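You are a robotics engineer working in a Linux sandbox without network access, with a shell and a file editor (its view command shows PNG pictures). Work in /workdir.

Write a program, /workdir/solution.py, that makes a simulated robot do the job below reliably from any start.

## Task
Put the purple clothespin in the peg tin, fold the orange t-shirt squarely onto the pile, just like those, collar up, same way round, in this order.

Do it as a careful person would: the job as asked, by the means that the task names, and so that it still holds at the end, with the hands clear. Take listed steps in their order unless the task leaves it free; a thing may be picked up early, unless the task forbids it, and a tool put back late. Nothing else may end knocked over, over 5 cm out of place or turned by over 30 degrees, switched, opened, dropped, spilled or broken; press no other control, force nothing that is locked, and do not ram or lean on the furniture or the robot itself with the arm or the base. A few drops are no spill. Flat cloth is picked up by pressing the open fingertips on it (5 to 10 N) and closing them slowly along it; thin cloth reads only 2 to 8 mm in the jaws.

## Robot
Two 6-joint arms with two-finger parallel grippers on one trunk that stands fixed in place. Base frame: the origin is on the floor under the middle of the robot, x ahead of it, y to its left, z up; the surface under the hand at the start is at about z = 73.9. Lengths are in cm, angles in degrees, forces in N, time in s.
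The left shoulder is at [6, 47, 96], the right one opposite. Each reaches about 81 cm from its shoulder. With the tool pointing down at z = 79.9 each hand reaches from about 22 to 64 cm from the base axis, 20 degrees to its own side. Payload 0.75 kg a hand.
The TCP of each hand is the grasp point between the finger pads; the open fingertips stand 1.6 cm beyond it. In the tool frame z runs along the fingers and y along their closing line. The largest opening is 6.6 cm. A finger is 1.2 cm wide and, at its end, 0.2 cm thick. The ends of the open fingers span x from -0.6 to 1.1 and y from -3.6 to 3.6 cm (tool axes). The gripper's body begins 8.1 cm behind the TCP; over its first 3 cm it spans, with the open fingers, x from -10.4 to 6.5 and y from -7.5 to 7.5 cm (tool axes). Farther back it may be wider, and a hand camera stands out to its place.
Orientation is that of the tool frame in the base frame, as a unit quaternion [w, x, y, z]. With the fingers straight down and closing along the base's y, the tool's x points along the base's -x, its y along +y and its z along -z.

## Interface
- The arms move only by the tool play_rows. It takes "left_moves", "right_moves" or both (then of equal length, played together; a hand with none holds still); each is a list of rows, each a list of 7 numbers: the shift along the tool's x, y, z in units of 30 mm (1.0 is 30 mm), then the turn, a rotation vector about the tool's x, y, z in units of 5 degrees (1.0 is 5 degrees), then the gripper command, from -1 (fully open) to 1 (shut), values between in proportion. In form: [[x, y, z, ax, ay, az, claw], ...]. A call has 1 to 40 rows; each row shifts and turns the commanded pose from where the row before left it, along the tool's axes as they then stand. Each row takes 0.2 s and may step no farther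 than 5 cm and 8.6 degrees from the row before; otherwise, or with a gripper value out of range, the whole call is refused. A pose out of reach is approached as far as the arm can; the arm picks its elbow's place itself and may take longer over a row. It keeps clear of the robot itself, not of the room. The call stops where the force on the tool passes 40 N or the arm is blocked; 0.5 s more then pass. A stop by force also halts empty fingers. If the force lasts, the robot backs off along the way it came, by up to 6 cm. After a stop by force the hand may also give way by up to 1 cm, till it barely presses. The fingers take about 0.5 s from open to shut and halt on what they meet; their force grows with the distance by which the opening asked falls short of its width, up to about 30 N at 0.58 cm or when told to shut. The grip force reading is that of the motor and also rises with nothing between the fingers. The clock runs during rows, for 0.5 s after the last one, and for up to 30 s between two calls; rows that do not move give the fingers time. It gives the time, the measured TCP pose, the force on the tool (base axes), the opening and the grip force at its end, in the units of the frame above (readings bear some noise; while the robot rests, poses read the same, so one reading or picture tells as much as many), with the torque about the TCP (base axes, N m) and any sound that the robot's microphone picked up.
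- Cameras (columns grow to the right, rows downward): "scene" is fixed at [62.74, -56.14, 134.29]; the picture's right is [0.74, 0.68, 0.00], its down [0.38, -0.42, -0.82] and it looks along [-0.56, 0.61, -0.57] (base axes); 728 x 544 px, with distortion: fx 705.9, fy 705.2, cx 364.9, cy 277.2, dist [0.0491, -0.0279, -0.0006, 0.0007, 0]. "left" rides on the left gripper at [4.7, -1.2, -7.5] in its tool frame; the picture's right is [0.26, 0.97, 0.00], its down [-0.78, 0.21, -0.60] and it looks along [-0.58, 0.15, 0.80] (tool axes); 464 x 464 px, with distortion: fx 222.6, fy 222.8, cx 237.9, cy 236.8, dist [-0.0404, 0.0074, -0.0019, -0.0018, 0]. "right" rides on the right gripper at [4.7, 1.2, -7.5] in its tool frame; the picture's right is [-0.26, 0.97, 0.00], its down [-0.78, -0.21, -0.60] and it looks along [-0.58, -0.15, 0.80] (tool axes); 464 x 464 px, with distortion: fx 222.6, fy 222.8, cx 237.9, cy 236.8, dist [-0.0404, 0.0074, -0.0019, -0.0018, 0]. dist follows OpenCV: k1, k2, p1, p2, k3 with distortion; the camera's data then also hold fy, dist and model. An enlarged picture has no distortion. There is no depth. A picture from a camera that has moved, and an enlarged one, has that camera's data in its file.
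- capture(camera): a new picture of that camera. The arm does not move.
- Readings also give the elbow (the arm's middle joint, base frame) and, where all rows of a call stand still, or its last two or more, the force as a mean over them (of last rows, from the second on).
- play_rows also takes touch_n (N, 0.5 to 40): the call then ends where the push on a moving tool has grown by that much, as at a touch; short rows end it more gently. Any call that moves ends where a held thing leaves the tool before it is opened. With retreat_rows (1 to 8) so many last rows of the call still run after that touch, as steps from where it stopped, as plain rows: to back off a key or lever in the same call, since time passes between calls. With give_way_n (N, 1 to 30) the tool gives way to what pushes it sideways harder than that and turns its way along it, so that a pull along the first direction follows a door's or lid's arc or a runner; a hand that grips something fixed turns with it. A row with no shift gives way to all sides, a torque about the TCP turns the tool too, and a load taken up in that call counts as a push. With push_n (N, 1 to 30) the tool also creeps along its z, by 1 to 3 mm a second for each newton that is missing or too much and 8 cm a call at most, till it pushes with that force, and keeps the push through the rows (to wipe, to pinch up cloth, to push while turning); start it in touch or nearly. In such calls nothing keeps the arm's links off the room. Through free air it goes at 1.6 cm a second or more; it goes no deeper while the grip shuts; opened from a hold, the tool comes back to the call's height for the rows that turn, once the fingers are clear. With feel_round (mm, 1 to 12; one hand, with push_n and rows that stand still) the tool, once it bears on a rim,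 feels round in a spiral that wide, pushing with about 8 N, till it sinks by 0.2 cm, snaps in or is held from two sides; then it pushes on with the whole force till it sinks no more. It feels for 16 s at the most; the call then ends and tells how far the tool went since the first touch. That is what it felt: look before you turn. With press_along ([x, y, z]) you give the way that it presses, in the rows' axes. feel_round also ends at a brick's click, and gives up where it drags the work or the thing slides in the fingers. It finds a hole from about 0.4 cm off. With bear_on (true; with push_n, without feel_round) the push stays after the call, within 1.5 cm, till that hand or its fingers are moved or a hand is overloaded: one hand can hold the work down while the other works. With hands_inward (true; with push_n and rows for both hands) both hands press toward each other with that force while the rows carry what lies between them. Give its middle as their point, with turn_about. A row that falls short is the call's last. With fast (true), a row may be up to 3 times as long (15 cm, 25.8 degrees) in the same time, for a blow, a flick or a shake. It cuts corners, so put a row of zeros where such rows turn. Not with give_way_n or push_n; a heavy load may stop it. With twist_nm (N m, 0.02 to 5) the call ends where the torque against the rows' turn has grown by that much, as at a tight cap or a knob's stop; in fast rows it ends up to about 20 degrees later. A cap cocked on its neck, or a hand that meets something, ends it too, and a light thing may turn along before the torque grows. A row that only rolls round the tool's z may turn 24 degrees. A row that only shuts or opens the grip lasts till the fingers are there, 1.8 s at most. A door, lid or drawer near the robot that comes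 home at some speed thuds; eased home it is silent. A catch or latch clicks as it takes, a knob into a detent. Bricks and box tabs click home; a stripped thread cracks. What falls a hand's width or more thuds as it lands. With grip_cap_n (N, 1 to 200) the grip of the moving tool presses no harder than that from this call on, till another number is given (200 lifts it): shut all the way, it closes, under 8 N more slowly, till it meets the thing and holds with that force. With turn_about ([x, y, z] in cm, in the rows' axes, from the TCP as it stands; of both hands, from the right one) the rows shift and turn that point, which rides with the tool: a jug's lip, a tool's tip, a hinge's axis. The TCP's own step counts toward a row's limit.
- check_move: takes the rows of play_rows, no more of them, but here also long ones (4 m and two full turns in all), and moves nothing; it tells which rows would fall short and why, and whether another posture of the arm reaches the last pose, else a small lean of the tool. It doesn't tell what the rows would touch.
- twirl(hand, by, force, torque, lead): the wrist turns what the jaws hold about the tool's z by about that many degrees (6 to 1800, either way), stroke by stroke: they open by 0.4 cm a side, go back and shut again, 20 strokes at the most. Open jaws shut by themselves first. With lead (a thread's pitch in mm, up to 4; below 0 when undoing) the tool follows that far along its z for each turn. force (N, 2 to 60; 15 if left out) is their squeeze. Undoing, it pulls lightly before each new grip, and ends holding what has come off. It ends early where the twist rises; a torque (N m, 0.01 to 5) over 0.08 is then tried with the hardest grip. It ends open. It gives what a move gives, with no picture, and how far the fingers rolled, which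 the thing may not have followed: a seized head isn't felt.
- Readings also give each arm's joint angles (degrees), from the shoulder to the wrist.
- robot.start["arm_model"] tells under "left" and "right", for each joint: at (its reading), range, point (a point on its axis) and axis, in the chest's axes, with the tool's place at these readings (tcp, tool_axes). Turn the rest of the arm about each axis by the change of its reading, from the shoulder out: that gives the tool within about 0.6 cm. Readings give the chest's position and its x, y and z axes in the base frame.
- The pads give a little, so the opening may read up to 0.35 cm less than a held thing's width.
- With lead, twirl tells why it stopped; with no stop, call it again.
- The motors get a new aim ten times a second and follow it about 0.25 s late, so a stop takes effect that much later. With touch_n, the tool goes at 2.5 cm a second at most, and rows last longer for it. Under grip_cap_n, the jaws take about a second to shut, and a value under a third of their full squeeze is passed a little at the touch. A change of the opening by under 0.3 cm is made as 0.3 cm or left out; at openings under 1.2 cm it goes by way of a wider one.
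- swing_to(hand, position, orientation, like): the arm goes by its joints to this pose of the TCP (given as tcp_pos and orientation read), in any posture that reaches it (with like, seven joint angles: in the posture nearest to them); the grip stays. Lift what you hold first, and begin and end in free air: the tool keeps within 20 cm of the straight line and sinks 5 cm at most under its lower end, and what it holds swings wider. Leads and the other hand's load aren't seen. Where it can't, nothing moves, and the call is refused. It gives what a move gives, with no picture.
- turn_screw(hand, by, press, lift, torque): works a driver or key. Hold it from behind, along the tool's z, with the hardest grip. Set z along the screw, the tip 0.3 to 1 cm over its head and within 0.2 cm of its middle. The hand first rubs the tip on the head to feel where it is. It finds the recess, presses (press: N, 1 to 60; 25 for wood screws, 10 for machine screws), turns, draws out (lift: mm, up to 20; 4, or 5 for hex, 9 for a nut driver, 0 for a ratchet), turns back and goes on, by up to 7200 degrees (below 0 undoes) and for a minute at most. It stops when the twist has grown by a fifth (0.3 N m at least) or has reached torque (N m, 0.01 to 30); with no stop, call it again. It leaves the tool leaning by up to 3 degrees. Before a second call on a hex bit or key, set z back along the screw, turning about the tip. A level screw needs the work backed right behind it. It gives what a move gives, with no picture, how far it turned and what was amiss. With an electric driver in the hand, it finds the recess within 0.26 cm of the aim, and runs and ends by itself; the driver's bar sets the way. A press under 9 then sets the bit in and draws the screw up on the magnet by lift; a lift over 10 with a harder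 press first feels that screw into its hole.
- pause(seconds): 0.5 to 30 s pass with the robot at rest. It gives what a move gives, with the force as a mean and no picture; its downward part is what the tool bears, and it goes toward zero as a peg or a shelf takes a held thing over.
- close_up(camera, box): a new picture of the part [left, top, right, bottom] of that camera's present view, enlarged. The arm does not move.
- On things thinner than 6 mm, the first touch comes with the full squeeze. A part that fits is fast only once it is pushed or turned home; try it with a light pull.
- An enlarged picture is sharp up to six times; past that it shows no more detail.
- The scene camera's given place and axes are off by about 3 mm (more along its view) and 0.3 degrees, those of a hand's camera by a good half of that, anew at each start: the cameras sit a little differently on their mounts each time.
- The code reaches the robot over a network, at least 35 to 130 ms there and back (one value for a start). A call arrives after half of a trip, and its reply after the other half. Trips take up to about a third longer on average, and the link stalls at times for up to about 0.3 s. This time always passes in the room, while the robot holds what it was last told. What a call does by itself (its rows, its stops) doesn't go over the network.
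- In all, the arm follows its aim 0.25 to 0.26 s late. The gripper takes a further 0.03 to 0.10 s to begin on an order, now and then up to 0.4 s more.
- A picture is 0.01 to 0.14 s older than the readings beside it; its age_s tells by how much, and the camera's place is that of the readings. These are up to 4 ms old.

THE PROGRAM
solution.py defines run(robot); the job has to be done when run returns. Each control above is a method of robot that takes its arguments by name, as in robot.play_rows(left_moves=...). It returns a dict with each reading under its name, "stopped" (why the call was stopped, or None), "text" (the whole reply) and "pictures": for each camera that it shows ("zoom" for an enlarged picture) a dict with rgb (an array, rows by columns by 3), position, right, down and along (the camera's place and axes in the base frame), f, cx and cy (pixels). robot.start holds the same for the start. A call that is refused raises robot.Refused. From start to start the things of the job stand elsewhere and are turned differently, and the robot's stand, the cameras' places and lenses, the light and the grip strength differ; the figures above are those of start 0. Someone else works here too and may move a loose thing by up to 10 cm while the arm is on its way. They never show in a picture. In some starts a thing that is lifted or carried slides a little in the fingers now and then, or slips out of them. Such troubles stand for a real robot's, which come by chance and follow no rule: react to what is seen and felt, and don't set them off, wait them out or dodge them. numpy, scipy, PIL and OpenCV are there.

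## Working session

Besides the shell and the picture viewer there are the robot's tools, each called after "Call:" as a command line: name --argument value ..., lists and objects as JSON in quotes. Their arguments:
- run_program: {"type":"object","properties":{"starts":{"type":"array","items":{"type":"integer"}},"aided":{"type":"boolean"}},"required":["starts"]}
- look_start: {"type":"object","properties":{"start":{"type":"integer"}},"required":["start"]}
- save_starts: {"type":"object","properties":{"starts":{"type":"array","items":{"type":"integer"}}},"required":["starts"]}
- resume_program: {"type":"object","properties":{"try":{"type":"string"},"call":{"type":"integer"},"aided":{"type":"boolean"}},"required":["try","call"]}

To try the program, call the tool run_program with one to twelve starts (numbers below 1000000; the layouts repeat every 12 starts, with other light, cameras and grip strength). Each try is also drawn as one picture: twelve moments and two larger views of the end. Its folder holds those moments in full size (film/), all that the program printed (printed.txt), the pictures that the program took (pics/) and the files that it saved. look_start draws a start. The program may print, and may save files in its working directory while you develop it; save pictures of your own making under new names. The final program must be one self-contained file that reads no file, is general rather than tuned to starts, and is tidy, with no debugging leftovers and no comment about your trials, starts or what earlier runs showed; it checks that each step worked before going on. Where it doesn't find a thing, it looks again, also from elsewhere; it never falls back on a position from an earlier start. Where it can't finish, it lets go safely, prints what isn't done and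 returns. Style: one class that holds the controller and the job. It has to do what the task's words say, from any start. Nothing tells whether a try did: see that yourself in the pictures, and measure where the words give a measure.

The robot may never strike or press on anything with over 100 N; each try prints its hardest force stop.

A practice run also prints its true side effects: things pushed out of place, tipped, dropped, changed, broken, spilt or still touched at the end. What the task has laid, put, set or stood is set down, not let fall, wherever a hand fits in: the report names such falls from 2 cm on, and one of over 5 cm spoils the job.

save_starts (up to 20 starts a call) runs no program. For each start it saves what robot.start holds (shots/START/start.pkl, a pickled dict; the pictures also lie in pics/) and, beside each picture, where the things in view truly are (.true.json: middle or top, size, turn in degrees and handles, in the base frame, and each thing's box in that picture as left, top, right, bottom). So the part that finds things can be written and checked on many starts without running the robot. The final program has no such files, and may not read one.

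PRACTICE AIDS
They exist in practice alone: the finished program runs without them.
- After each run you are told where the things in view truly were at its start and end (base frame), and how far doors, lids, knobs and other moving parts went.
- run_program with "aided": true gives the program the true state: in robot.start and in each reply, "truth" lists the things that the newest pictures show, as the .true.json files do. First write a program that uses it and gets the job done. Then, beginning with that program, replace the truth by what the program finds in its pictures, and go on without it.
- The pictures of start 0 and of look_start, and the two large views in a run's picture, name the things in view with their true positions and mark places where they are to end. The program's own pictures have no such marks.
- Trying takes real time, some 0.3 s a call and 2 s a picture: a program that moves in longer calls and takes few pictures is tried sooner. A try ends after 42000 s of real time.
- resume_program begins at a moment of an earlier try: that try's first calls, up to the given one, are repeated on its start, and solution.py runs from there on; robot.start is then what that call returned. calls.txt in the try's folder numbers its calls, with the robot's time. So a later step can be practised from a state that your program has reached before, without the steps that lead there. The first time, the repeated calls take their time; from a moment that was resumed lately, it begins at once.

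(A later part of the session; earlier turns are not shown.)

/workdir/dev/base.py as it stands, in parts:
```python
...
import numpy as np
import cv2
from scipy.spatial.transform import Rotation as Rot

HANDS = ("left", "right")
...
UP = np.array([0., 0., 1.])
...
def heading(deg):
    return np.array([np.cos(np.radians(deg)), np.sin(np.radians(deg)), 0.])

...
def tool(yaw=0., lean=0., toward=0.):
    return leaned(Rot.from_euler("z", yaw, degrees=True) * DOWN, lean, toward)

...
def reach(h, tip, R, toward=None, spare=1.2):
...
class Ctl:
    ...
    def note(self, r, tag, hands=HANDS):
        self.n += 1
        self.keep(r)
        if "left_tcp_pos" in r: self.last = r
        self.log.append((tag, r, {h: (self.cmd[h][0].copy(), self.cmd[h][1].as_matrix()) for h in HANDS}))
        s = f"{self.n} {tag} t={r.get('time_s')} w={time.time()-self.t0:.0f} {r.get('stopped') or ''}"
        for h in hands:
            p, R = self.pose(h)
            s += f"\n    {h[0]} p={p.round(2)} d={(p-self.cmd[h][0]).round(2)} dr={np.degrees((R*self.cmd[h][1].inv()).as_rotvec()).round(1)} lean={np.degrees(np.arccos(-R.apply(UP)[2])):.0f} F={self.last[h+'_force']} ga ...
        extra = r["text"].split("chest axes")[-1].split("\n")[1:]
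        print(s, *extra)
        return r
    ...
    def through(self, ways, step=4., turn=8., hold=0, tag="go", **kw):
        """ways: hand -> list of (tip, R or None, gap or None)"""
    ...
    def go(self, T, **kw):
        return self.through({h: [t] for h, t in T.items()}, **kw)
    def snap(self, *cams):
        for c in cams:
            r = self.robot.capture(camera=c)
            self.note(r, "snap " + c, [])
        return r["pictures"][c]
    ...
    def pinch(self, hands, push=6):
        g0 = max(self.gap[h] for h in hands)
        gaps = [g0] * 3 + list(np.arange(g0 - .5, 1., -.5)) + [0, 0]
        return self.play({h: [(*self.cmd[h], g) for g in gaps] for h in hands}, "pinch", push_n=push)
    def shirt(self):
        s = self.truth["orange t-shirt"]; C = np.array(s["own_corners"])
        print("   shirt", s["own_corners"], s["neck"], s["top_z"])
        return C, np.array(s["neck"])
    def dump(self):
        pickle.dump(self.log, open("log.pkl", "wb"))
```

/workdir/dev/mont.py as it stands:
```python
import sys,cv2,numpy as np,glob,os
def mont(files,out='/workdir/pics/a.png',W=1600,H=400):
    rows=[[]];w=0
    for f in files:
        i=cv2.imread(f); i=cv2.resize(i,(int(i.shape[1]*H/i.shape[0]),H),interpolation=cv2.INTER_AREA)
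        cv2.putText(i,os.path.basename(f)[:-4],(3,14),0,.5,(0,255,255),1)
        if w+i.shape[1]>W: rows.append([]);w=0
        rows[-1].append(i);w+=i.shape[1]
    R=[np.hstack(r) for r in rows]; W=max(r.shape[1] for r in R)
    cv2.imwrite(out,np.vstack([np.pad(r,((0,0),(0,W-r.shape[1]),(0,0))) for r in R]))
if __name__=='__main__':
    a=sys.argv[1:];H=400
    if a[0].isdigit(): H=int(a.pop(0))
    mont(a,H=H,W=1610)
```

View /workdir/pics/a.png

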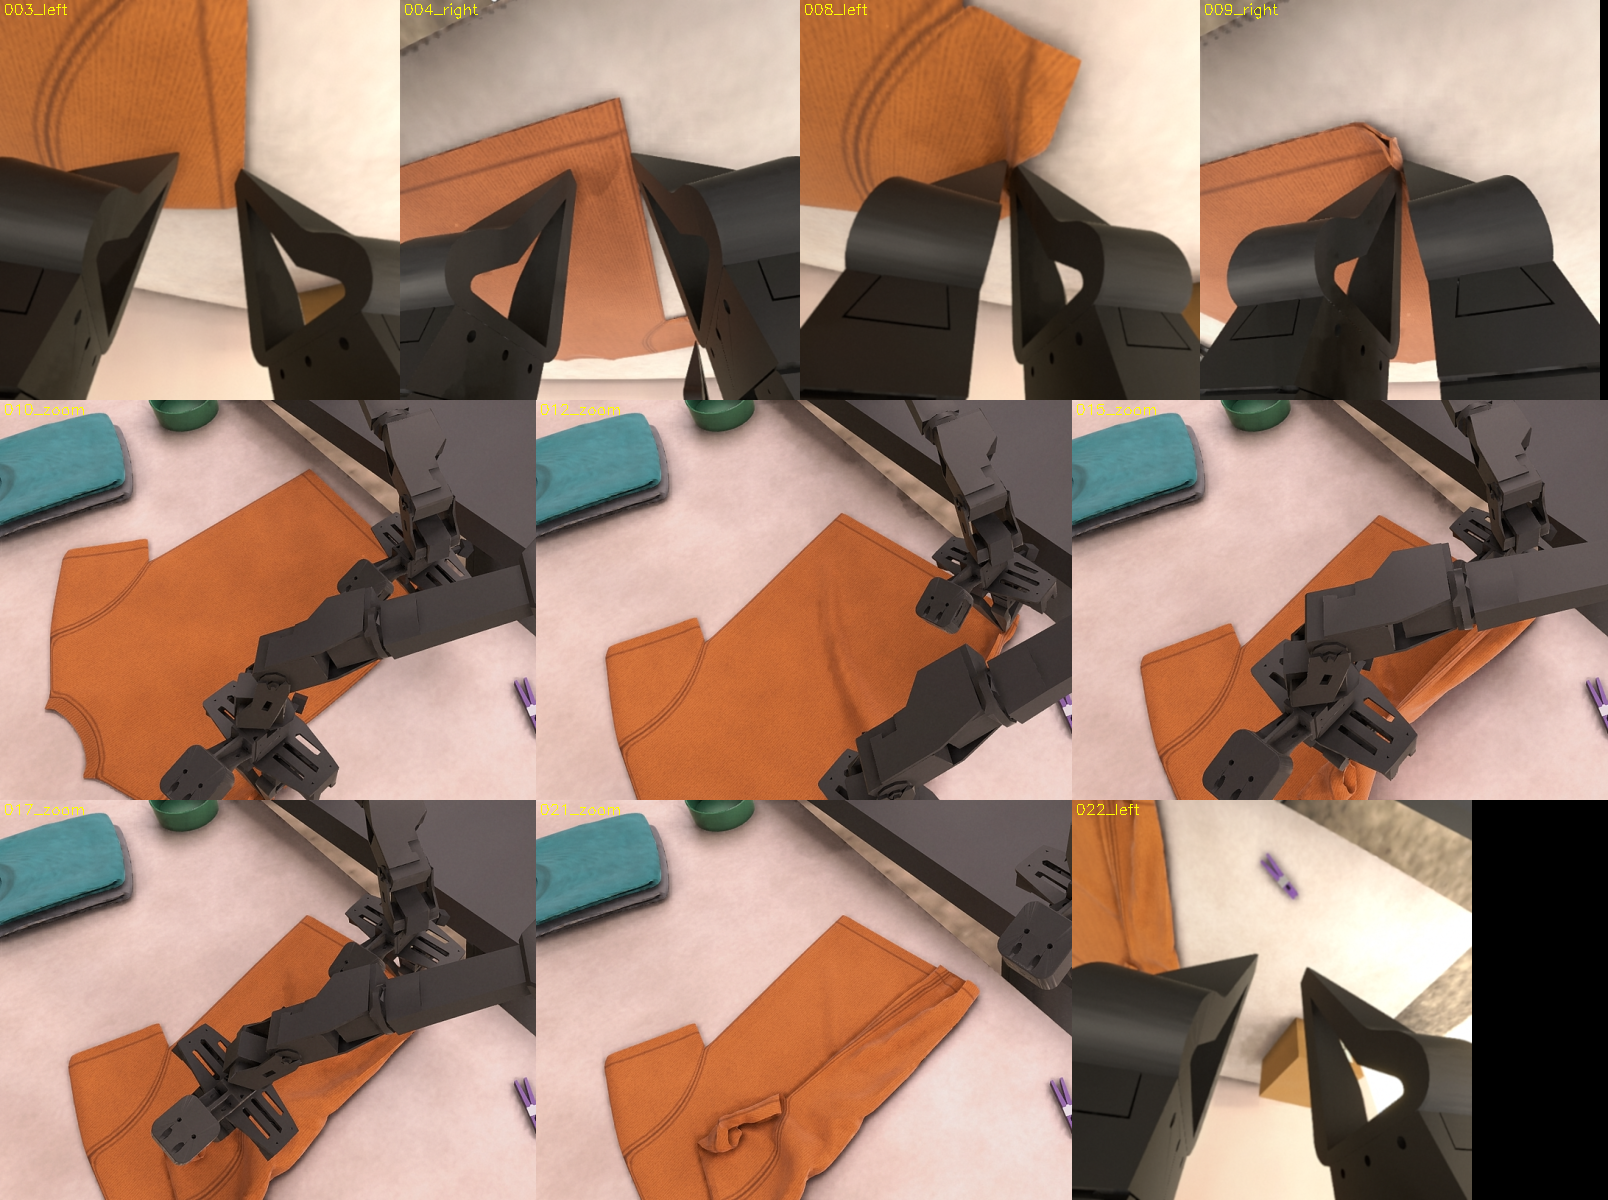

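```bash
cd /workdir; python3 - <<'EOF'
s=open('dev/base.py').read()
s=s.replace("gaps = [g0] * 3 + list(np.arange(g0 - .5, 1., -.5)) + [0, 0]","gaps = [g0] * 2 + list(np.arange(g0 - .9, 1., -.9)) + [0, 0]")
s=s.replace("import cv2\n","import cv2\nnp.set_printoptions(suppress=True)\n")
open('dev/base.py','w').write(s)
EOF
cat > dev/e1.py <<'EOF'

BOX=[0,220,434,544]
def frame(o, yaw):
    return lambda u, v, w=0.: np.asarray(o) + u * heading(yaw) + v * heading(yaw + 90) + w * UP

def side(c, s, o, yaw, o2, yaw2):
    A, B = ("left", "right") if s > 0 else ("right", "left")
    F, G = frame(o, yaw), frame(o2, yaw2)
    pts = {A: (30.3, 22.4), B: (1.8, 15.8)}
    def ori(h, p, y):
        if h == A: return reach(h, p, tool(y + s * 12, 35, y + s * 12))
        return reach(h, p, tool(y, np.clip((27 - p[0]) * 5, 0, 30), y + 180))
    R = {h: ori(h, F(u, s * v), yaw) for h, (u, v) in pts.items()}
    c.through({h: [(F(u, s * v, 7), ori(h, F(u, s * v, 7), yaw), 3.2), (F(u, s * v, .3) - .8 * R[h].apply(UP), R[h])] for h, (u, v) in pts.items()}, hold=1)
    c.snap(A, B)
    c.pinch([A, B])
    c.snap(A, B)
    half = 9.1
    def at(Fr, y, h, ang, k=1.):
        u, v = pts[h]; L = v - half - .2
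        p = Fr(u, s * (half + L * np.cos(np.radians(ang))), k * L * np.sin(np.radians(ang)) + ang / 180 * 1.)
        return p, ori(h, p, y)
    ways = {h: [at(frame(np.array(o) * (1 - t) + np.array(o2) * t, yaw + (yaw2 - yaw) * t), yaw + (yaw2 - yaw) * t, h, 35) for t in np.linspace(0, 1, 4)] + [at(G, yaw2, h, a, .85) for a in range(60, 181, 15)] for h in pts}
    c.through(ways, step=2.5, tag="fold", hold=1)
    c.snap("scene", A); c.shirt()
    out = -s * heading(yaw2 + 90)
    def off(h, d): 
        p = c.cmd[h][0] + d
        return p, reach(h, p, c.cmd[h][1], spare=.5)
    c.through({h: [(None, None, 1.8), off(h, out * 2 + UP * .5), off(h, out * 2 + UP * 7)] for h in pts}, step=2, tag="release")
    c.go({"left": ([35, 22, 95], tool()), "right": ([35, -22, 95], tool())}, step=4.5)
    c.snap("scene"); c.shirt()

def half(c, o, yaw, z):
    F = frame(o, yaw); S = {"left": 1, "right": -1}
    def ori(h, p, y): return reach(h, p, tool(y - 90 * S[h], 35, y - 90 * S[h]))
    W = 7.
    c.through({h: [(F(.9, s * (W + 3), 8), ori(h, F(.9, s * W, 8), yaw), 3.2), (F(.9, s * W, .5) - 1. * ori(h, F(.9, s * W), yaw).apply(UP),)] for h, s in S.items()}, hold=1)
    c.snap("left", "right")
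    c.pinch(HANDS)
    c.snap("left", "right", "scene")
    G = frame([27, 0, z], 0)
    c.through({h: [(G(u, s * W, w), ori(h, G(u, s * W, w), 0)) for u, w in [(1, 5), (0, 21)]] for h, s in S.items()}, step=2.5, tag="lift")
    c.snap("left", "scene"); C, N = c.shirt()
    e = N[0] + .5 - 27 - 1.5
    c.through({h: [(G(u, s * W + N[1] * t, w), ori(h, G(u, s * W + N[1] * t, w), 0)) for u, w, t in [(e - 20, 19.5, .3), (e - 12, 16.5, .6), (e - 5, 10.5, .9), (e - 1.5, 5.5, 1), (e, 2, 1)]] for h, s in S.items()}, step=2.5, tag="over", hold=1)
    c.snap("left", "scene"); C, N = c.shirt()
    def off(h, d): 
        p = c.cmd[h][0] + d
        return p, reach(h, p, c.cmd[h][1], spare=.5)
    c.through({h: [(None, None, 2.2), off(h, [2, 0, .5]), off(h, [2, 3 * s, 7])] for h, s in S.items()}, step=2, tag="release")
    c.go({"left": ([35, 30, 100], tool()), "right": ([35, -22, 95], tool())}, step=4.5)
    c.snap("scene"); c.shirt()

def run(robot):
    c = Ctl(robot)
    try:
        C, N = c.shirt(); z = C[0, 2] - .15
        o = (C[0] + C[1]) / 2; o[2] = z; yaw = np.degrees(np.arctan2(*(N - o)[[1, 0]]))
        c.go({"left": ([45, 20, 95], tool()), "right": ([30, -20, 95], tool())})
        side(c, 1, o, yaw, [26, 4, z], 8)
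        C, N = c.shirt()
        yaw = np.degrees(np.arctan2(*(N - C[0])[[1, 0]]) - np.arctan2(16.65, 43.5)); o = C[0] + 16.65 * heading(yaw + 90); o[2] = z
        print(o, yaw)
        side(c, -1, o, yaw, [26.5, -4, z], -6)
        C, N = c.shirt()
        o = (C[0] + C[1]) / 2; o[2] = z; yaw = np.degrees(np.arctan2(*(N - o)[[1, 0]]))
        print(o, yaw)
        half(c, o, yaw, z)
    finally:
        c.dump()
EOF
cat dev/base.py dev/e1.py > solution.py
```

```text
(no output)
```

Call:
run_program --starts '[1,2]' --aided true

```text
start 1: the program ran to its end; ended at 68 s after 41 calls; force stops 0; side effects: none; picture: runs/005_start1/film.png
truly, at the start (base frame, cm): purple clothespin middle [29.1, 24.8, 74.3], turned 60.0 degrees; peg tin top [26.7, -49.7, 74.3], turned -179.0 degrees; orange t-shirt middle [46.8, -11.0, 74.1], its own corners (two of the hem, then the upper outer ends) [[22.4, -25.9, 74.0], [24.9, 7.3, 74.1], [60.1, 13.3, 74.1], [56.4, -37.1, 74.1]], the middle of its top edge [67.0, -12.5, 74.0], 100% lying open; folded child t-shirt middle [50.0, -51.2, 77.0], turned -111.0 degrees; folded child t-shirt middle [49.9, -50.8, 74.8], turned -113.0 degrees; peg tin middle [26.7, -49.7, 75.9], turned -89.0 degrees; clothespin jaw middle [29.9, 24.5, 74.3], turned to -0.0 degrees (shut 0.0, open 14.0)
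truly, at the end (base frame, cm): purple clothespin middle [29.1, 24.8, 74.3], turned 60.0 degrees; peg tin top [26.7, -49.7, 74.3], turned -179.0 degrees; orange t-shirt middle [46.6, -10.0, 75.3], its own corners (two of the hem, then the upper outer ends) [[57.7, -22.5, 74.4], [30.1, -15.5, 74.1], [48.2, -4.4, 74.8], [50.3, -7.9, 77.8]], the middle of its top edge [59.2, -10.9, 74.0], 34% lying open; clothespin jaw middle [29.9, 24.5, 74.3], turned to -0.0 degrees (shut 0.0, open 14.0); peg tin middle [26.7, -49.7, 75.9], turned -89.0 degrees; folded child t-shirt middle [50.0, -51.2, 77.0], turned -111.0 degrees; folded child t-shirt middle [49.9, -50.8, 74.8], turned -113.0 degrees
truly, parts that move: clothespin jaw turns from 0 (shut) to 14 (open) degrees: -0 at the start, -0 to -0 on the way, -0 at the end
 77.7]] [70.4, -9.2, 74.0] 77.7
   shirt [[29.5, -14.2, 74.7], [36.8, 10.5, 74.6], [59.0, -3.3, 74.7], [61.7, -6.5, 77.7]] [70.4, -9.2, 74.0] 77.7
[33.15 -1.85 73.85] -11.161958165846249
26 go t=48.8 w=270 
    l p=[35.63  5.53 76.51] d=[0.14 0.13 1.34] dr=[-1.5 -0.3  0.3] lean=36 F=[-2.9, 0.9, 2.0] gap=3.2 g=0.0
    r p=[32.84 -9.6  75.32] d=[ 0.27 -0.14  0.15] dr=[ 0.6 -0.5 -0.2] lean=36 F=[-1.7, -1.4, 3.2] gap=3.26 g=0.0 stops so far: 1
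27 snap left t=None w=271 
28 snap right t=None w=272 
29 pinch t=55.8 w=337 
    l p=[35.95  3.93 75.21] d=[ 0.45 -1.47  0.04] dr=[-2.1 -0.7  0.6] lean=37 F=[-1.5, 2.8, 7.2] gap=0.0 g=25.3
    r p=[33.32 -8.96 75.03] d=[ 0.76  0.49 -0.14] dr=[ 1.2 -1.1 -0.1] lean=36 F=[-2.0, -3.3, 8.5] gap=0.37 g=9.0 stops so far: 1
30 snap left t=None w=339 
31 snap right t=None w=340 
32 snap scene t=None w=342 
33 lift t=58.9 w=364 
    l p=[27.06  7.01 93.54] d=[ 0.06  0.01 -1.31] dr=[-0.4  0.1  0.4] lean=35 F=[0.8, -0.8, -0.7] gap=0.0 g=25.7
    r p=[27.33 -7.26 93.26] d=[ 0.33 -0.26 -1.59] dr=[-0.8 -0.2 -0. ] lean=34 F=[1.0, 0.4, -1.0] gap=0.34 g=8.4 stops so far: 1
34 snap left t=None w=366 
35 snap scene t=None w=367 
   shirt [[25.4, -12.0, 92.7], [23.2, 6.5, 74.2], [47.5, -3.8, 74.7], [49.3, -7.1, 77.9]] [58.5, -11.6, 74.0] 93.3
  !! reach left [57.5 -4.6 75.8] -0.7132496556036401
36 over t=63.4 w=398 
    l p=[56.94 -5.92 77.07] d=[-0.56 -1.32  1.22] dr=[-0.7  0.5 -0.6] lean=63 F=[0.6, -0.5, 1.0] gap=0.0 g=25.5
    r p=[ 57.28 -17.7   75.74] d=[-0.22  0.9  -0.11] dr=[ 0.6 -0.   0.7] lean=36 F=[-4.4, -1.6, 2.0] gap=0.34 g=8.2 stops so far: 1
37 snap left t=None w=399 
38 snap scene t=None w=400 
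   shirt [[55.8, -22.1, 75.6], [30.2, -15.5, 74.3], [48.3, -4.6, 74.8], [50.3, -8.1, 77.8]] [59.3, -11.3, 74.0] 79.9
  !! reach left [59.5 -4.6 76.4] -1.8795031153153197
39 release t=64.8 w=409 
    l p=[56.99 -5.77 76.77] d=[-2.51 -4.17 -6.08] dr=[-0.5  0.6 -0.5] lean=63 F=[-3.1, 2.3, 2.1] gap=2.21 g=0.1
    r p=[ 58.3  -17.73  75.84] d=[-1.2   3.87 -7.01] dr=[ 0.7 -0.4  0.7] lean=36 F=[-3.9, -1.1, 1.7] gap=2.24 g=0.0 stops so far: 1
40 go t=68.2 w=419 
    l p=[34.49 30.06 98.96] d=[-0.51  0.06 -1.04] dr=[-0.2  0.6  0. ] lean=1 F=[-0.6, -0.9, -2.3] gap=2.21 g=0.1
    r p=[ 35.25 -22.21  94.02] d=[ 0.25 -0.21 -0.98] dr=[-0.6  0.8 -0.3] lean=1 F=[0.3, 0.8, -1.4] gap=2.24 g=0.1 stops so far: 1
41 snap scene t=None w=420 
   shirt [[57.7, -22.5, 74.4], [30.1, -15.5, 74.1], [48.2, -4.4, 74.8], [50.3, -7.9, 77.8]] [59.2, -10.9, 74.0] 79.5

start 2: the program ran to its end; ended at 66 s after 41 calls; force stops 0; side effects: none; picture: runs/005_start2/film.png
truly, at the start (base frame, cm): purple clothespin middle [38.0, 25.7, 75.4], turned -161.0 degrees; peg tin top [33.8, -42.2, 75.4], turned 170.0 degrees; orange t-shirt middle [47.2, -10.3, 75.2], its own corners (two of the hem, then the upper outer ends) [[22.8, -25.1, 75.1], [25.5, 8.1, 75.2], [60.6, 13.9, 75.3], [56.6, -36.4, 75.3]], the middle of its top edge [67.4, -12.0, 75.1], 100% lying open; peg tin middle [33.8, -42.2, 77.0], turned -100.0 degrees; clothespin jaw middle [37.7, 26.4, 75.4], turned to -0.0 degrees (shut 0.0, open 14.0); folded child t-shirt middle [55.9, -51.4, 78.1], turned -122.0 degrees; folded child t-shirt middle [55.8, -50.5, 76.0], turned -125.0 degrees
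truly, at the end (base frame, cm): purple clothespin middle [38.0, 25.7, 75.4], turned -161.0 degrees; peg tin top [33.8, -42.2, 75.4], turned 170.0 degrees; orange t-shirt middle [45.4, -8.7, 76.6], its own corners (two of the hem, then the upper outer ends) [[57.7, -19.8, 75.7], [30.1, -11.3, 76.2], [49.3, -6.5, 76.0], [45.9, -8.9, 77.5]], the middle of its top edge [58.7, -7.8, 75.1], 31% lying open; clothespin jaw middle [37.7, 26.4, 75.4], turned to -0.0 degrees (shut 0.0, open 14.0); peg tin middle [33.8, -42.2, 77.0], turned -100.0 degrees; folded child t-shirt middle [55.9, -51.4, 78.1], turned -122.0 degrees; folded child t-shirt middle [55.8, -50.5, 76.0], turned -125.0 degrees
truly, parts that move: clothespin jaw turns from 0 (shut) to 14 (open) degrees: -0 at the start, -0 to -0 on the way, -0 at the end
9, -7.3, 78.5]] [70.3, -9.2, 75.1] 78.6
   shirt [[29.6, -13.4, 75.5], [36.3, 11.1, 76.0], [60.8, -6.0, 75.9], [57.9, -7.3, 78.5]] [70.3, -9.2, 75.1] 78.6
[32.95 -1.15 74.95] -12.162835386412217
26 go t=45.1 w=255 
    l p=[35.61  6.53 76.89] d=[0.19 0.46 0.62] dr=[-0.6  0.1  0.6] lean=36 F=[-1.4, 2.0, 0.9] gap=3.2 g=0.1
    r p=[32.2  -8.91 76.35] d=[-0.03 -0.16  0.08] dr=[ 0.3 -0.4 -0.5] lean=35 F=[-1.5, -2.5, 4.8] gap=3.19 g=0.2 stops so far: 1
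27 snap left t=None w=256 
28 snap right t=None w=258 
29 pinch t=52.4 w=326 
    l p=[35.91  5.35 76.09] d=[ 0.48 -0.71 -0.18] dr=[-1.4 -0.3  0.3] lean=36 F=[-1.9, 3.5, 7.4] gap=0.0 g=21.7
    r p=[32.32 -8.45 76.25] d=[ 0.09  0.29 -0.02] dr=[ 0.5 -0.7 -0. ] lean=36 F=[-2.2, -2.9, 7.5] gap=0.41 g=5.4 stops so far: 1
30 snap left t=None w=328 
31 snap right t=None w=330 
32 snap scene t=None w=332 
33 lift t=55.7 w=354 
    l p=[27.19  7.32 94.5 ] d=[ 0.19  0.32 -1.45] dr=[0.2 0.4 0.3] lean=35 F=[0.0, 0.4, -1.1] gap=0.0 g=22.5
    r p=[26.72 -7.3  94.3 ] d=[-0.28 -0.3  -1.65] dr=[-0.9  0.1 -0.1] lean=34 F=[1.1, -0.3, -2.5] gap=0.39 g=4.9 stops so far: 1
34 snap left t=None w=356 
35 snap scene t=None w=358 
   shirt [[25.2, -10.2, 94.3], [21.9, 6.5, 76.2], [48.7, -7.3, 76.0], [45.2, -8.4, 78.8]] [58.1, -11.7, 75.1] 94.7
  !! reach left [57.1 -4.7 76.9] 0.03830688836363194
36 over t=60.4 w=389 
    l p=[57.18 -5.54 76.93] d=[ 0.08 -0.84 -0.02] dr=[-1.   0.3 -0.2] lean=64 F=[-0.6, -0.7, 1.2] gap=0.0 g=22.0
    r p=[ 56.55 -18.21  76.38] d=[-0.55  0.49 -0.57] dr=[0.4 0.5 0.4] lean=35 F=[-4.2, -1.6, 1.3] gap=0.39 g=4.6 stops so far: 1
37 snap left t=None w=390 
38 snap scene t=None w=392 
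   shirt [[55.1, -21.4, 76.0], [30.4, -10.5, 76.2], [50.0, -7.9, 76.0], [46.7, -10.0, 77.4]] [59.0, -11.3, 75.1] 82.0
  !! reach left [59.1 -4.7 77.4] -1.1444641059863514
39 release t=62.4 w=405 
    l p=[57.48 -5.4  77.18] d=[-1.62 -3.7  -6.77] dr=[-1.4  0.1  0.3] lean=64 F=[0.0, -0.1, 3.0] gap=2.17 g=0.0
    r p=[ 57.58 -18.26  76.69] d=[-1.52  3.44 -7.26] dr=[0.7 0.3 0.4] lean=36 F=[-5.0, -0.4, 0.7] gap=2.19 g=0.0 stops so far: 1
40 go t=66.1 w=416 
    l p=[34.73 30.18 99.13] d=[-0.27  0.18 -0.87] dr=[ 0.6  0.6 -0.9] lean=1 F=[-0.2, 0.4, -0.9] gap=2.2 g=0.1
    r p=[ 35.01 -22.22  93.89] d=[ 0.01 -0.22 -1.11] dr=[-0.9  0.5 -0.5] lean=1 F=[-0.9, -0.2, -0.7] gap=2.19 g=0.1 stops so far: 1
41 snap scene t=None w=417 
   shirt [[57.7, -19.8, 75.7], [30.1, -11.3, 76.2], [49.3, -6.5, 76.0], [45.9, -8.9, 77.5]] [58.7, -7.8, 75.1] 81.2
```

```bash
cd /workdir; ls runs; cat runs/005_start1/printed.txt | grep -v snap;  python3 dev/mont.py 300 $(ls runs/005_start1/pics/*.png | tail -n +4)
```

```text
002_start1
003_start1
004_start1
005_start1
005_start2
   shirt [[22.4, -25.9, 74.0], [24.9, 7.3, 74.1], [60.1, 13.3, 74.1], [56.4, -37.1, 74.1]] [67.0, -12.5, 74.0] 74.6
1 go t=2.0 w=1 
    l p=[44.75 19.78 94.84] d=[-0.25 -0.22 -0.16] dr=[-0.3  0.2  0.5] lean=0 F=[1.4, -0.1, 1.0] gap=6.6 g=0.1
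    r p=[ 30.04 -20.05  95.11] d=[ 0.04 -0.05  0.11] dr=[-0.1 -0.3  0.2] lean=0 F=[0.3, -0.8, 0.6] gap=6.6 g=0.1
2 go t=4.8 w=3 
    l p=[55.2  10.68 75.39] d=[ 0.14 -0.07  0.58] dr=[-0.8 -0.   0. ] lean=35 F=[0.8, 0.6, 0.8] gap=3.2 g=0.1
    r p=[27.42  5.96 74.96] d=[ 0.78 -0.36  0.01] dr=[-0.8 -0.8  0.1] lean=1 F=[-1.5, -3.5, 0.9] gap=3.2 g=0.1
5 pinch t=12.0 w=58 
    l p=[55.99 10.02 74.33] d=[ 0.93 -0.72 -0.48] dr=[-1.  -0.8 -0.5] lean=36 F=[-3.2, 3.2, 7.4] gap=0.34 g=3.7
    r p=[27.57  6.3  74.14] d=[ 0.93 -0.02 -0.81] dr=[-0.1 -1.2  0.1] lean=1 F=[1.5, 2.9, 6.8] gap=0.0 g=25.7
8 fold t=18.9 w=118 
    l p=[57.36  4.71 76.97] d=[0.8  0.45 2.12] dr=[2.8 4.2 0.2] lean=41 F=[0.3, -0.5, 0.6] gap=0.17 g=32.9
    r p=[27.32  6.63 74.19] d=[-0.1  -0.2  -0.66] dr=[-1.6 -0.3  0.1] lean=2 F=[1.2, 5.0, 0.4] gap=0.0 g=26.6
   shirt [[28.9, -14.2, 74.0], [30.6, 15.9, 74.2], [55.6, 9.0, 76.2], [63.6, -17.9, 74.0]] [68.4, 8.4, 74.0] 77.8
11 release t=20.5 w=129 stopped in row 4 (left hand): the arm was blocked (arm near the other arm); the commanded pose is now the measured one
    l p=[57.09  4.23 76.67] d=[-0.54  1.5  -7.3 ] dr=[0.1 0.5 0.3] lean=41 F=[0.1, 0.4, -0.9] gap=1.77 g=0.0
    r p=[27.65  6.15 74.71] d=[-0.05  1.31 -7.14] dr=[-1.3 -0.4 -0.1] lean=1 F=[-1.4, -5.2, 0.4] gap=1.8 g=0.1 stops so far: 1 stopped in row 4 (left hand): the arm was blocked (arm near the other arm); the commanded pose is now the measured one
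12 go t=22.9 w=139 
    l p=[35.09 21.71 95.27] d=[ 0.09 -0.29  0.27] dr=[ 0.1 -0.1  0. ] lean=0 F=[1.6, -1.7, 0.3] gap=1.77 g=0.1
    r p=[ 34.88 -21.36  94.32] d=[-0.12  0.64 -0.68] dr=[0.5 0.7 0.3] lean=1 F=[2.2, 2.0, -1.0] gap=1.8 g=0.1 stops so far: 1
   shirt [[28.0, -13.4, 74.0], [30.7, 16.0, 74.5], [55.5, 9.5, 75.2], [63.6, -17.9, 74.0]] [68.4, 8.4, 74.0] 77.0
   shirt [[28.0, -13.4, 74.0], [30.7, 16.0, 74.5], [55.5, 9.5, 75.2], [63.6, -17.9, 74.0]] [68.4, 8.4, 74.0] 77.0
[25.85362344  3.11107409 73.85      ] 7.4066968909823405
14 go t=26.2 w=143 
    r p=[ 57.97 -14.58  74.78] d=[-0.36  0.57 -0.03] dr=[0.7 0.5 0.2] lean=34 F=[-0.3, -0.5, 1.4] gap=3.2 g=0.1
    l p=[ 30.15 -12.02  75.51] d=[0.56 0.1  0.59] dr=[ 0.3 -0.7 -0.2] lean=16 F=[0.8, -1.1, 0.7] gap=3.16 g=0.0 stops so far: 1
17 pinch t=33.5 w=188 
    r p=[ 58.71 -14.11  74.45] d=[ 0.38  1.04 -0.35] dr=[ 1.2 -0.4  0.7] lean=35 F=[-3.8, -2.8, 6.4] gap=0.34 g=4.1
    l p=[ 30.4  -12.63  74.1 ] d=[ 0.8  -0.51 -0.81] dr=[-0.  -0.9 -0.2] lean=16 F=[-1.3, 4.1, 7.0] gap=0.0 g=25.8 stops so far: 1
20 fold t=39.6 w=234 
    r p=[57.25 -3.81 77.57] d=[ 0.2  -0.62  2.72] dr=[-6.   7.9  0.1] lean=41 F=[1.0, 0.7, -0.1] gap=0.34 g=4.8
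    l p=[28.03 -6.7  74.23] d=[ 0.01  0.08 -0.62] dr=[ 1.5 -0.3 -0.1] lean=2 F=[1.8, -6.2, -0.4] gap=0.0 g=25.6 stops so far: 1
   shirt [[29.8, -14.4, 74.8], [36.8, 10.5, 74.6], [59.0, -3.3, 74.7], [61.6, -7.5, 76.9]] [70.4, -9.2, 74.0] 78.6
23 release t=42.3 w=256 
    r p=[57.37 -2.84 77.83] d=[-0.1  -1.02 -6.75] dr=[ 0.6 -0.6 -0.1] lean=42 F=[-3.3, -3.3, 1.1] gap=1.84 g=0.1
    l p=[28.25 -5.08 74.59] d=[ 0.03 -0.3  -7.26] dr=[ 1.7 -0.1 -0.1] lean=2 F=[1.9, -5.0, -0.9] gap=1.8 g=0.0 stops so far: 1
24 go t=44.6 w=264 
    l p=[34.95 22.22 95.67] d=[-0.05  0.22  0.67] dr=[-1.4 -0.   0.1] lean=1 F=[3.0, -1.5, 0.4] gap=1.8 g=0.0
    r p=[ 34.98 -21.51  94.16] d=[-0.02  0.49 -0.84] dr=[ 0.3 -0.6  0.5] lean=1 F=[1.8, 2.1, 0.0] gap=1.84 g=0.0 stops so far: 1
   shirt [[29.5, -14.2, 74.7], [36.8, 10.5, 74.6], [59.0, -3.3, 74.7], [61.7, -6.5, 77.7]] [70.4, -9.2, 74.0] 77.7
   shirt [[29.5, -14.2, 74.7], [36.8, 10.5, 74.6], [59.0, -3.3, 74.7], [61.7, -6.5, 77.7]] [70.4, -9.2, 74.0] 77.7
[33.15 -1.85 73.85] -11.161958165846249
26 go t=48.8 w=270 
    l p=[35.63  5.53 76.51] d=[0.14 0.13 1.34] dr=[-1.5 -0.3  0.3] lean=36 F=[-2.9, 0.9, 2.0] gap=3.2 g=0.0
    r p=[32.84 -9.6  75.32] d=[ 0.27 -0.14  0.15] dr=[ 0.6 -0.5 -0.2] lean=36 F=[-1.7, -1.4, 3.2] gap=3.26 g=0.0 stops so far: 1
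29 pinch t=55.8 w=337 
    l p=[35.95  3.93 75.21] d=[ 0.45 -1.47  0.04] dr=[-2.1 -0.7  0.6] lean=37 F=[-1.5, 2.8, 7.2] gap=0.0 g=25.3
    r p=[33.32 -8.96 75.03] d=[ 0.76  0.49 -0.14] dr=[ 1.2 -1.1 -0.1] lean=36 F=[-2.0, -3.3, 8.5] gap=0.37 g=9.0 stops so far: 1
33 lift t=58.9 w=364 
    l p=[27.06  7.01 93.54] d=[ 0.06  0.01 -1.31] dr=[-0.4  0.1  0.4] lean=35 F=[0.8, -0.8, -0.7] gap=0.0 g=25.7
    r p=[27.33 -7.26 93.26] d=[ 0.33 -0.26 -1.59] dr=[-0.8 -0.2 -0. ] lean=34 F=[1.0, 0.4, -1.0] gap=0.34 g=8.4 stops so far: 1
   shirt [[25.4, -12.0, 92.7], [23.2, 6.5, 74.2], [47.5, -3.8, 74.7], [49.3, -7.1, 77.9]] [58.5, -11.6, 74.0] 93.3
  !! reach left [57.5 -4.6 75.8] -0.7132496556036401
36 over t=63.4 w=398 
    l p=[56.94 -5.92 77.07] d=[-0.56 -1.32  1.22] dr=[-0.7  0.5 -0.6] lean=63 F=[0.6, -0.5, 1.0] gap=0.0 g=25.5
    r p=[ 57.28 -17.7   75.74] d=[-0.22  0.9  -0.11] dr=[ 0.6 -0.   0.7] lean=36 F=[-4.4, -1.6, 2.0] gap=0.34 g=8.2 stops so far: 1
   shirt [[55.8, -22.1, 75.6], [30.2, -15.5, 74.3], [48.3, -4.6, 74.8], [50.3, -8.1, 77.8]] [59.3, -11.3, 74.0] 79.9
  !! reach left [59.5 -4.6 76.4] -1.8795031153153197
39 release t=64.8 w=409 
    l p=[56.99 -5.77 76.77] d=[-2.51 -4.17 -6.08] dr=[-0.5  0.6 -0.5] lean=63 F=[-3.1, 2.3, 2.1] gap=2.21 g=0.1
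    r p=[ 58.3  -17.73  75.84] d=[-1.2   3.87 -7.01] dr=[ 0.7 -0.4  0.7] lean=36 F=[-3.9, -1.1, 1.7] gap=2.24 g=0.0 stops so far: 1
40 go t=68.2 w=419 
    l p=[34.49 30.06 98.96] d=[-0.51  0.06 -1.04] dr=[-0.2  0.6  0. ] lean=1 F=[-0.6, -0.9, -2.3] gap=2.21 g=0.1
    r p=[ 35.25 -22.21  94.02] d=[ 0.25 -0.21 -0.98] dr=[-0.6  0.8 -0.3] lean=1 F=[0.3, 0.8, -1.4] gap=2.24 g=0.1 stops so far: 1
   shirt [[57.7, -22.5, 74.4], [30.1, -15.5, 74.1], [48.2, -4.4, 74.8], [50.3, -7.9, 77.8]] [59.2, -10.9, 74.0] 79.5
```

View /workdir/pics/a.png

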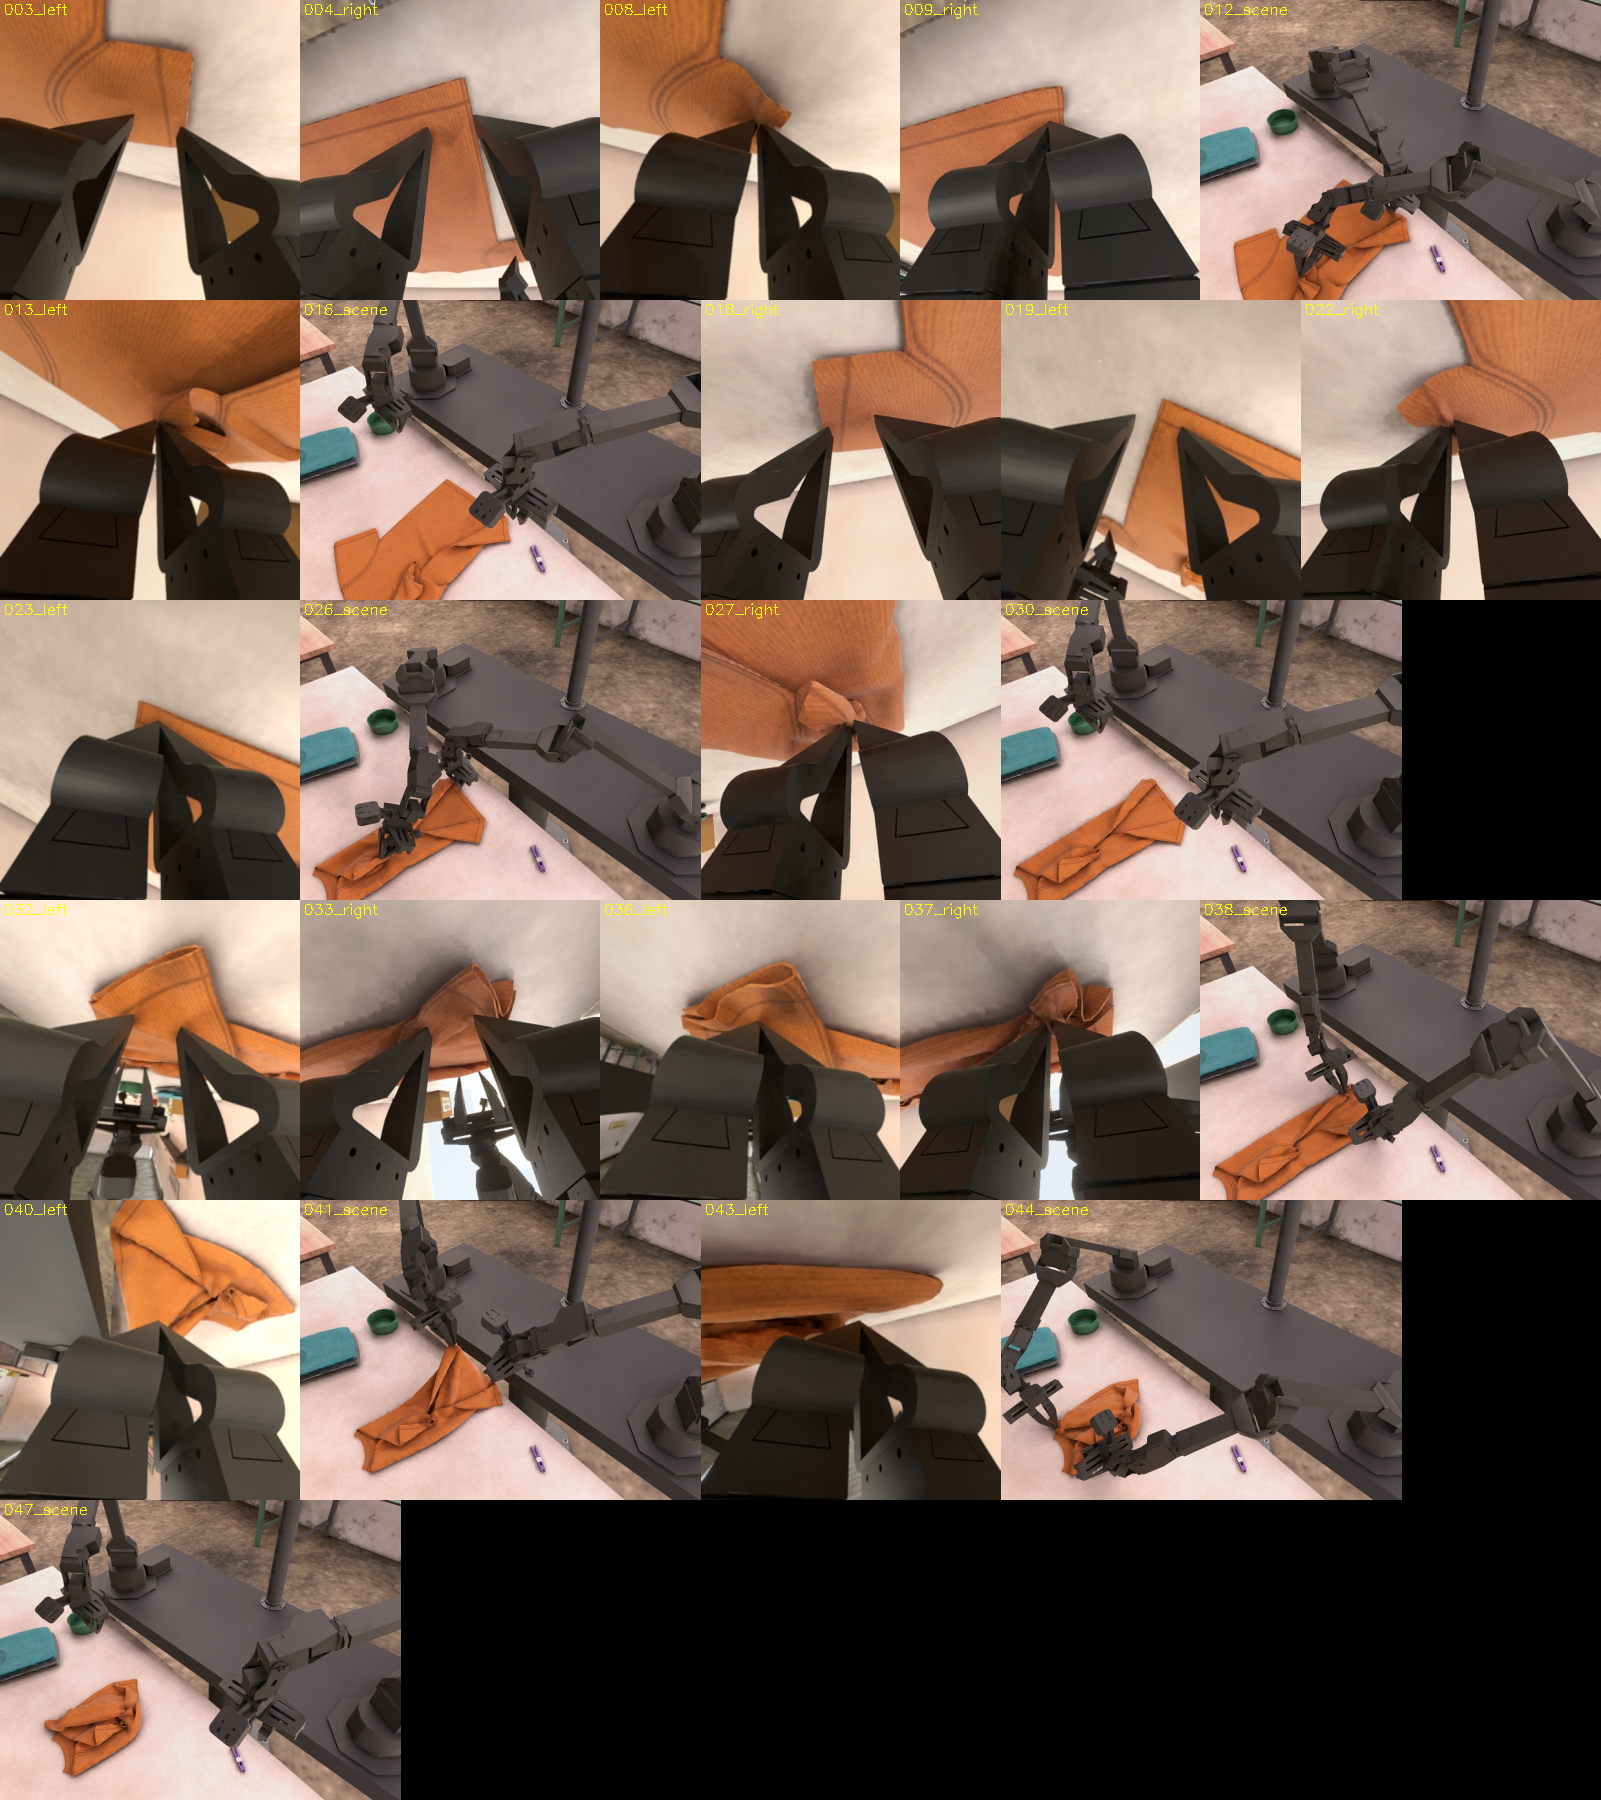

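```bash
cd /workdir; python3 - <<'EOF'
s=open('dev/base.py').read()
s=s.replace("np.set_printoptions(suppress=True)\n","np.set_printoptions(suppress=True)\nimport builtins\n_LOG=[]\ndef print(*a): _LOG.append(' '.join(str(x) for x in a))\n")
s=s.replace('''pickle.dump(self.log, open("log.pkl", "wb"))''','''pickle.dump(self.log, open("log.pkl", "wb")); open("log.txt","w").write("\\n".join(_LOG)+"\\n")''')
s=s.replace('''extra = r["text"].split("chest axes")[-1].split("\\n")[1:]''','''extra = [x for x in r["text"].split("chest axes")[-1].split("\\n")[1:] if not x.startswith("stop")]''')
open('dev/base.py','w').write(s)
EOF
cat > dev/e2.py <<'EOF'

def run(robot):
    c = Ctl(robot)
    try:
        def both(p, yaw, lean, tw):
            T={}
            for h,s in (("left",1),("right",-1)):
                q=np.array([p[0],s*p[1],p[2]],float); T[h]=(q,reach(h,q,tool(s*yaw,lean,s*tw)))
            c.go(T,hold=1,step=4); c.snap("left","right")
        both([40,22,105],0,0,0)
        both([45,22,110],-45,0,0)
        both([45,22,110],-90,0,0)
        both([45,22,95],-90,0,0)
        both([45,22,95],-90,25,-90)
        both([32,18,100],0,25,0)
        both([40,18,92],0,0,0)
        both([40,22,105],0,0,0)
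        both([40,30,105],-135,0,0)
        both([30,35,115],-60,10,-60)
        c.snap("scene")
    finally:
        c.dump()
EOF
cat dev/base.py dev/e2.py > solution.py
```

```text
(no output)
```

Call:
run_program --starts '[6,10,9]' --aided true

```text
start 6: the program ran to its end; ended at 26 s after 31 calls; force stops 0; side effects: none; picture: runs/006_start6/film.png
truly, at the start (base frame, cm): purple clothespin middle [44.2, 34.0, 73.8], turned -143.0 degrees; peg tin top [24.6, -33.2, 73.7], turned 168.0 degrees; orange t-shirt middle [45.9, 3.0, 73.5], its own corners (two of the hem, then the upper outer ends) [[23.6, -14.9, 73.5], [21.8, 18.4, 73.5], [56.0, 28.8, 73.6], [58.7, -21.6, 73.6]], the middle of its top edge [66.1, 4.1, 73.4], 100% lying open; clothespin jaw middle [43.6, 34.6, 73.8], turned to -0.0 degrees (shut 0.0, open 14.0); peg tin middle [24.6, -33.2, 75.3], turned -102.0 degrees; folded child t-shirt middle [53.0, -40.2, 76.4], turned -66.0 degrees; folded child t-shirt middle [52.7, -40.0, 74.3], turned -68.0 degrees
truly, at the end (base frame, cm): purple clothespin middle [44.2, 34.0, 73.8], turned -143.0 degrees; peg tin top [24.6, -33.2, 73.7], turned 168.0 degrees; orange t-shirt middle [45.9, 3.0, 73.5], its own corners (two of the hem, then the upper outer ends) [[23.6, -14.9, 73.5], [21.8, 18.4, 73.5], [56.0, 28.8, 73.6], [58.7, -21.6, 73.6]], the middle of its top edge [66.1, 4.1, 73.4], 100% lying open; peg tin middle [24.6, -33.2, 75.3], turned -102.0 degrees
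truly, parts that move: clothespin jaw turns from 0 (shut) to 14 (open) degrees: -0 at the start, -0 to -0 on the way, -0 at the end

start 10: the program ran to its end; ended at 23 s after 31 calls; force stops 0; side effects: none; picture: runs/006_start10/film.png
truly, at the start (base frame, cm): purple clothespin middle [29.5, 20.2, 74.3], turned 17.0 degrees; peg tin top [32.9, -38.8, 74.3], turned -163.0 degrees; orange t-shirt middle [49.9, 0.9, 74.1], its own corners (two of the hem, then the upper outer ends) [[26.9, -15.9, 74.0], [26.6, 17.4, 74.1], [61.2, 26.2, 74.1], [61.6, -24.3, 74.1]], the middle of its top edge [70.2, 1.0, 74.0], 100% lying open; clothespin jaw middle [29.8, 19.5, 74.3], turned to -0.0 degrees (shut 0.0, open 14.0); peg tin middle [32.9, -38.8, 75.8], turned -73.0 degrees; folded child t-shirt middle [57.8, -42.6, 77.0], turned -80.0 degrees; folded child t-shirt middle [57.8, -41.7, 74.8], turned -83.0 degrees
truly, at the end (base frame, cm): purple clothespin middle [29.5, 20.2, 74.3], turned 17.0 degrees; peg tin top [32.9, -38.8, 74.3], turned -163.0 degrees; orange t-shirt middle [49.9, 0.9, 74.1], its own corners (two of the hem, then the upper outer ends) [[26.9, -15.9, 74.0], [26.6, 17.4, 74.1], [61.2, 26.2, 74.1], [61.6, -24.3, 74.1]], the middle of its top edge [70.2, 1.0, 74.0], 100% lying open; peg tin middle [32.9, -38.8, 75.8], turned -73.0 degrees
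truly, parts that move: clothespin jaw turns from 0 (shut) to 14 (open) degrees: -0 at the start, -0 to -0 on the way, -0 at the end

start 9: the program ran to its end; ended at 25 s after 31 calls; force stops 0; side effects: none; picture: runs/006_start9/film.png
truly, at the start (base frame, cm): purple clothespin middle [38.7, 24.7, 74.5], turned -160.0 degrees; peg tin top [31.1, -35.1, 74.5], turned -177.0 degrees; orange t-shirt middle [43.0, -3.7, 74.3], its own corners (two of the hem, then the upper outer ends) [[21.6, -22.5, 74.2], [18.4, 10.6, 74.3], [52.0, 22.5, 74.3], [56.9, -27.7, 74.3]], the middle of its top edge [63.2, -1.8, 74.2], 100% lying open; peg tin middle [31.1, -35.1, 76.1], turned -87.0 degrees; clothespin jaw middle [38.3, 25.4, 74.5], turned to -0.0 degrees (shut 0.0, open 14.0); folded child t-shirt middle [54.0, -44.1, 77.2], turned -100.0 degrees; folded child t-shirt middle [53.8, -43.8, 75.0], turned -103.0 degrees
truly, at the end (base frame, cm): purple clothespin middle [38.7, 24.7, 74.5], turned -160.0 degrees; peg tin top [31.1, -35.1, 74.5], turned -177.0 degrees; orange t-shirt middle [43.0, -3.7, 74.3], its own corners (two of the hem, then the upper outer ends) [[21.6, -22.5, 74.2], [18.4, 10.6, 74.3], [52.0, 22.5, 74.3], [56.9, -27.7, 74.3]], the middle of its top edge [63.2, -1.8, 74.2], 100% lying open; peg tin middle [31.1, -35.1, 76.1], turned -87.0 degrees; clothespin jaw middle [38.3, 25.4, 74.5], turned to -0.0 degrees (shut 0.0, open 14.0)
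truly, parts that move: clothespin jaw turns from 0 (shut) to 14 (open) degrees: -0 at the start, -0 to -0 on the way, -0 at the end
solution.py:74: RuntimeWarning: invalid value encountered in arccos
  s += f"\n    {h[0]} p={p.round(2)} d={(p-self.cmd[h][0]).round(2)} dr={np.degrees((R*self.cmd[h][1].inv()).as_rotvec()).round(1)} lean={np.degrees(np.arccos(-R.apply(UP)[2])):.0f} F={self.last[h+'_force']} gap={self.last[h+'_finger_gap']} g={self.last[h+'_grasp_force']}"
```

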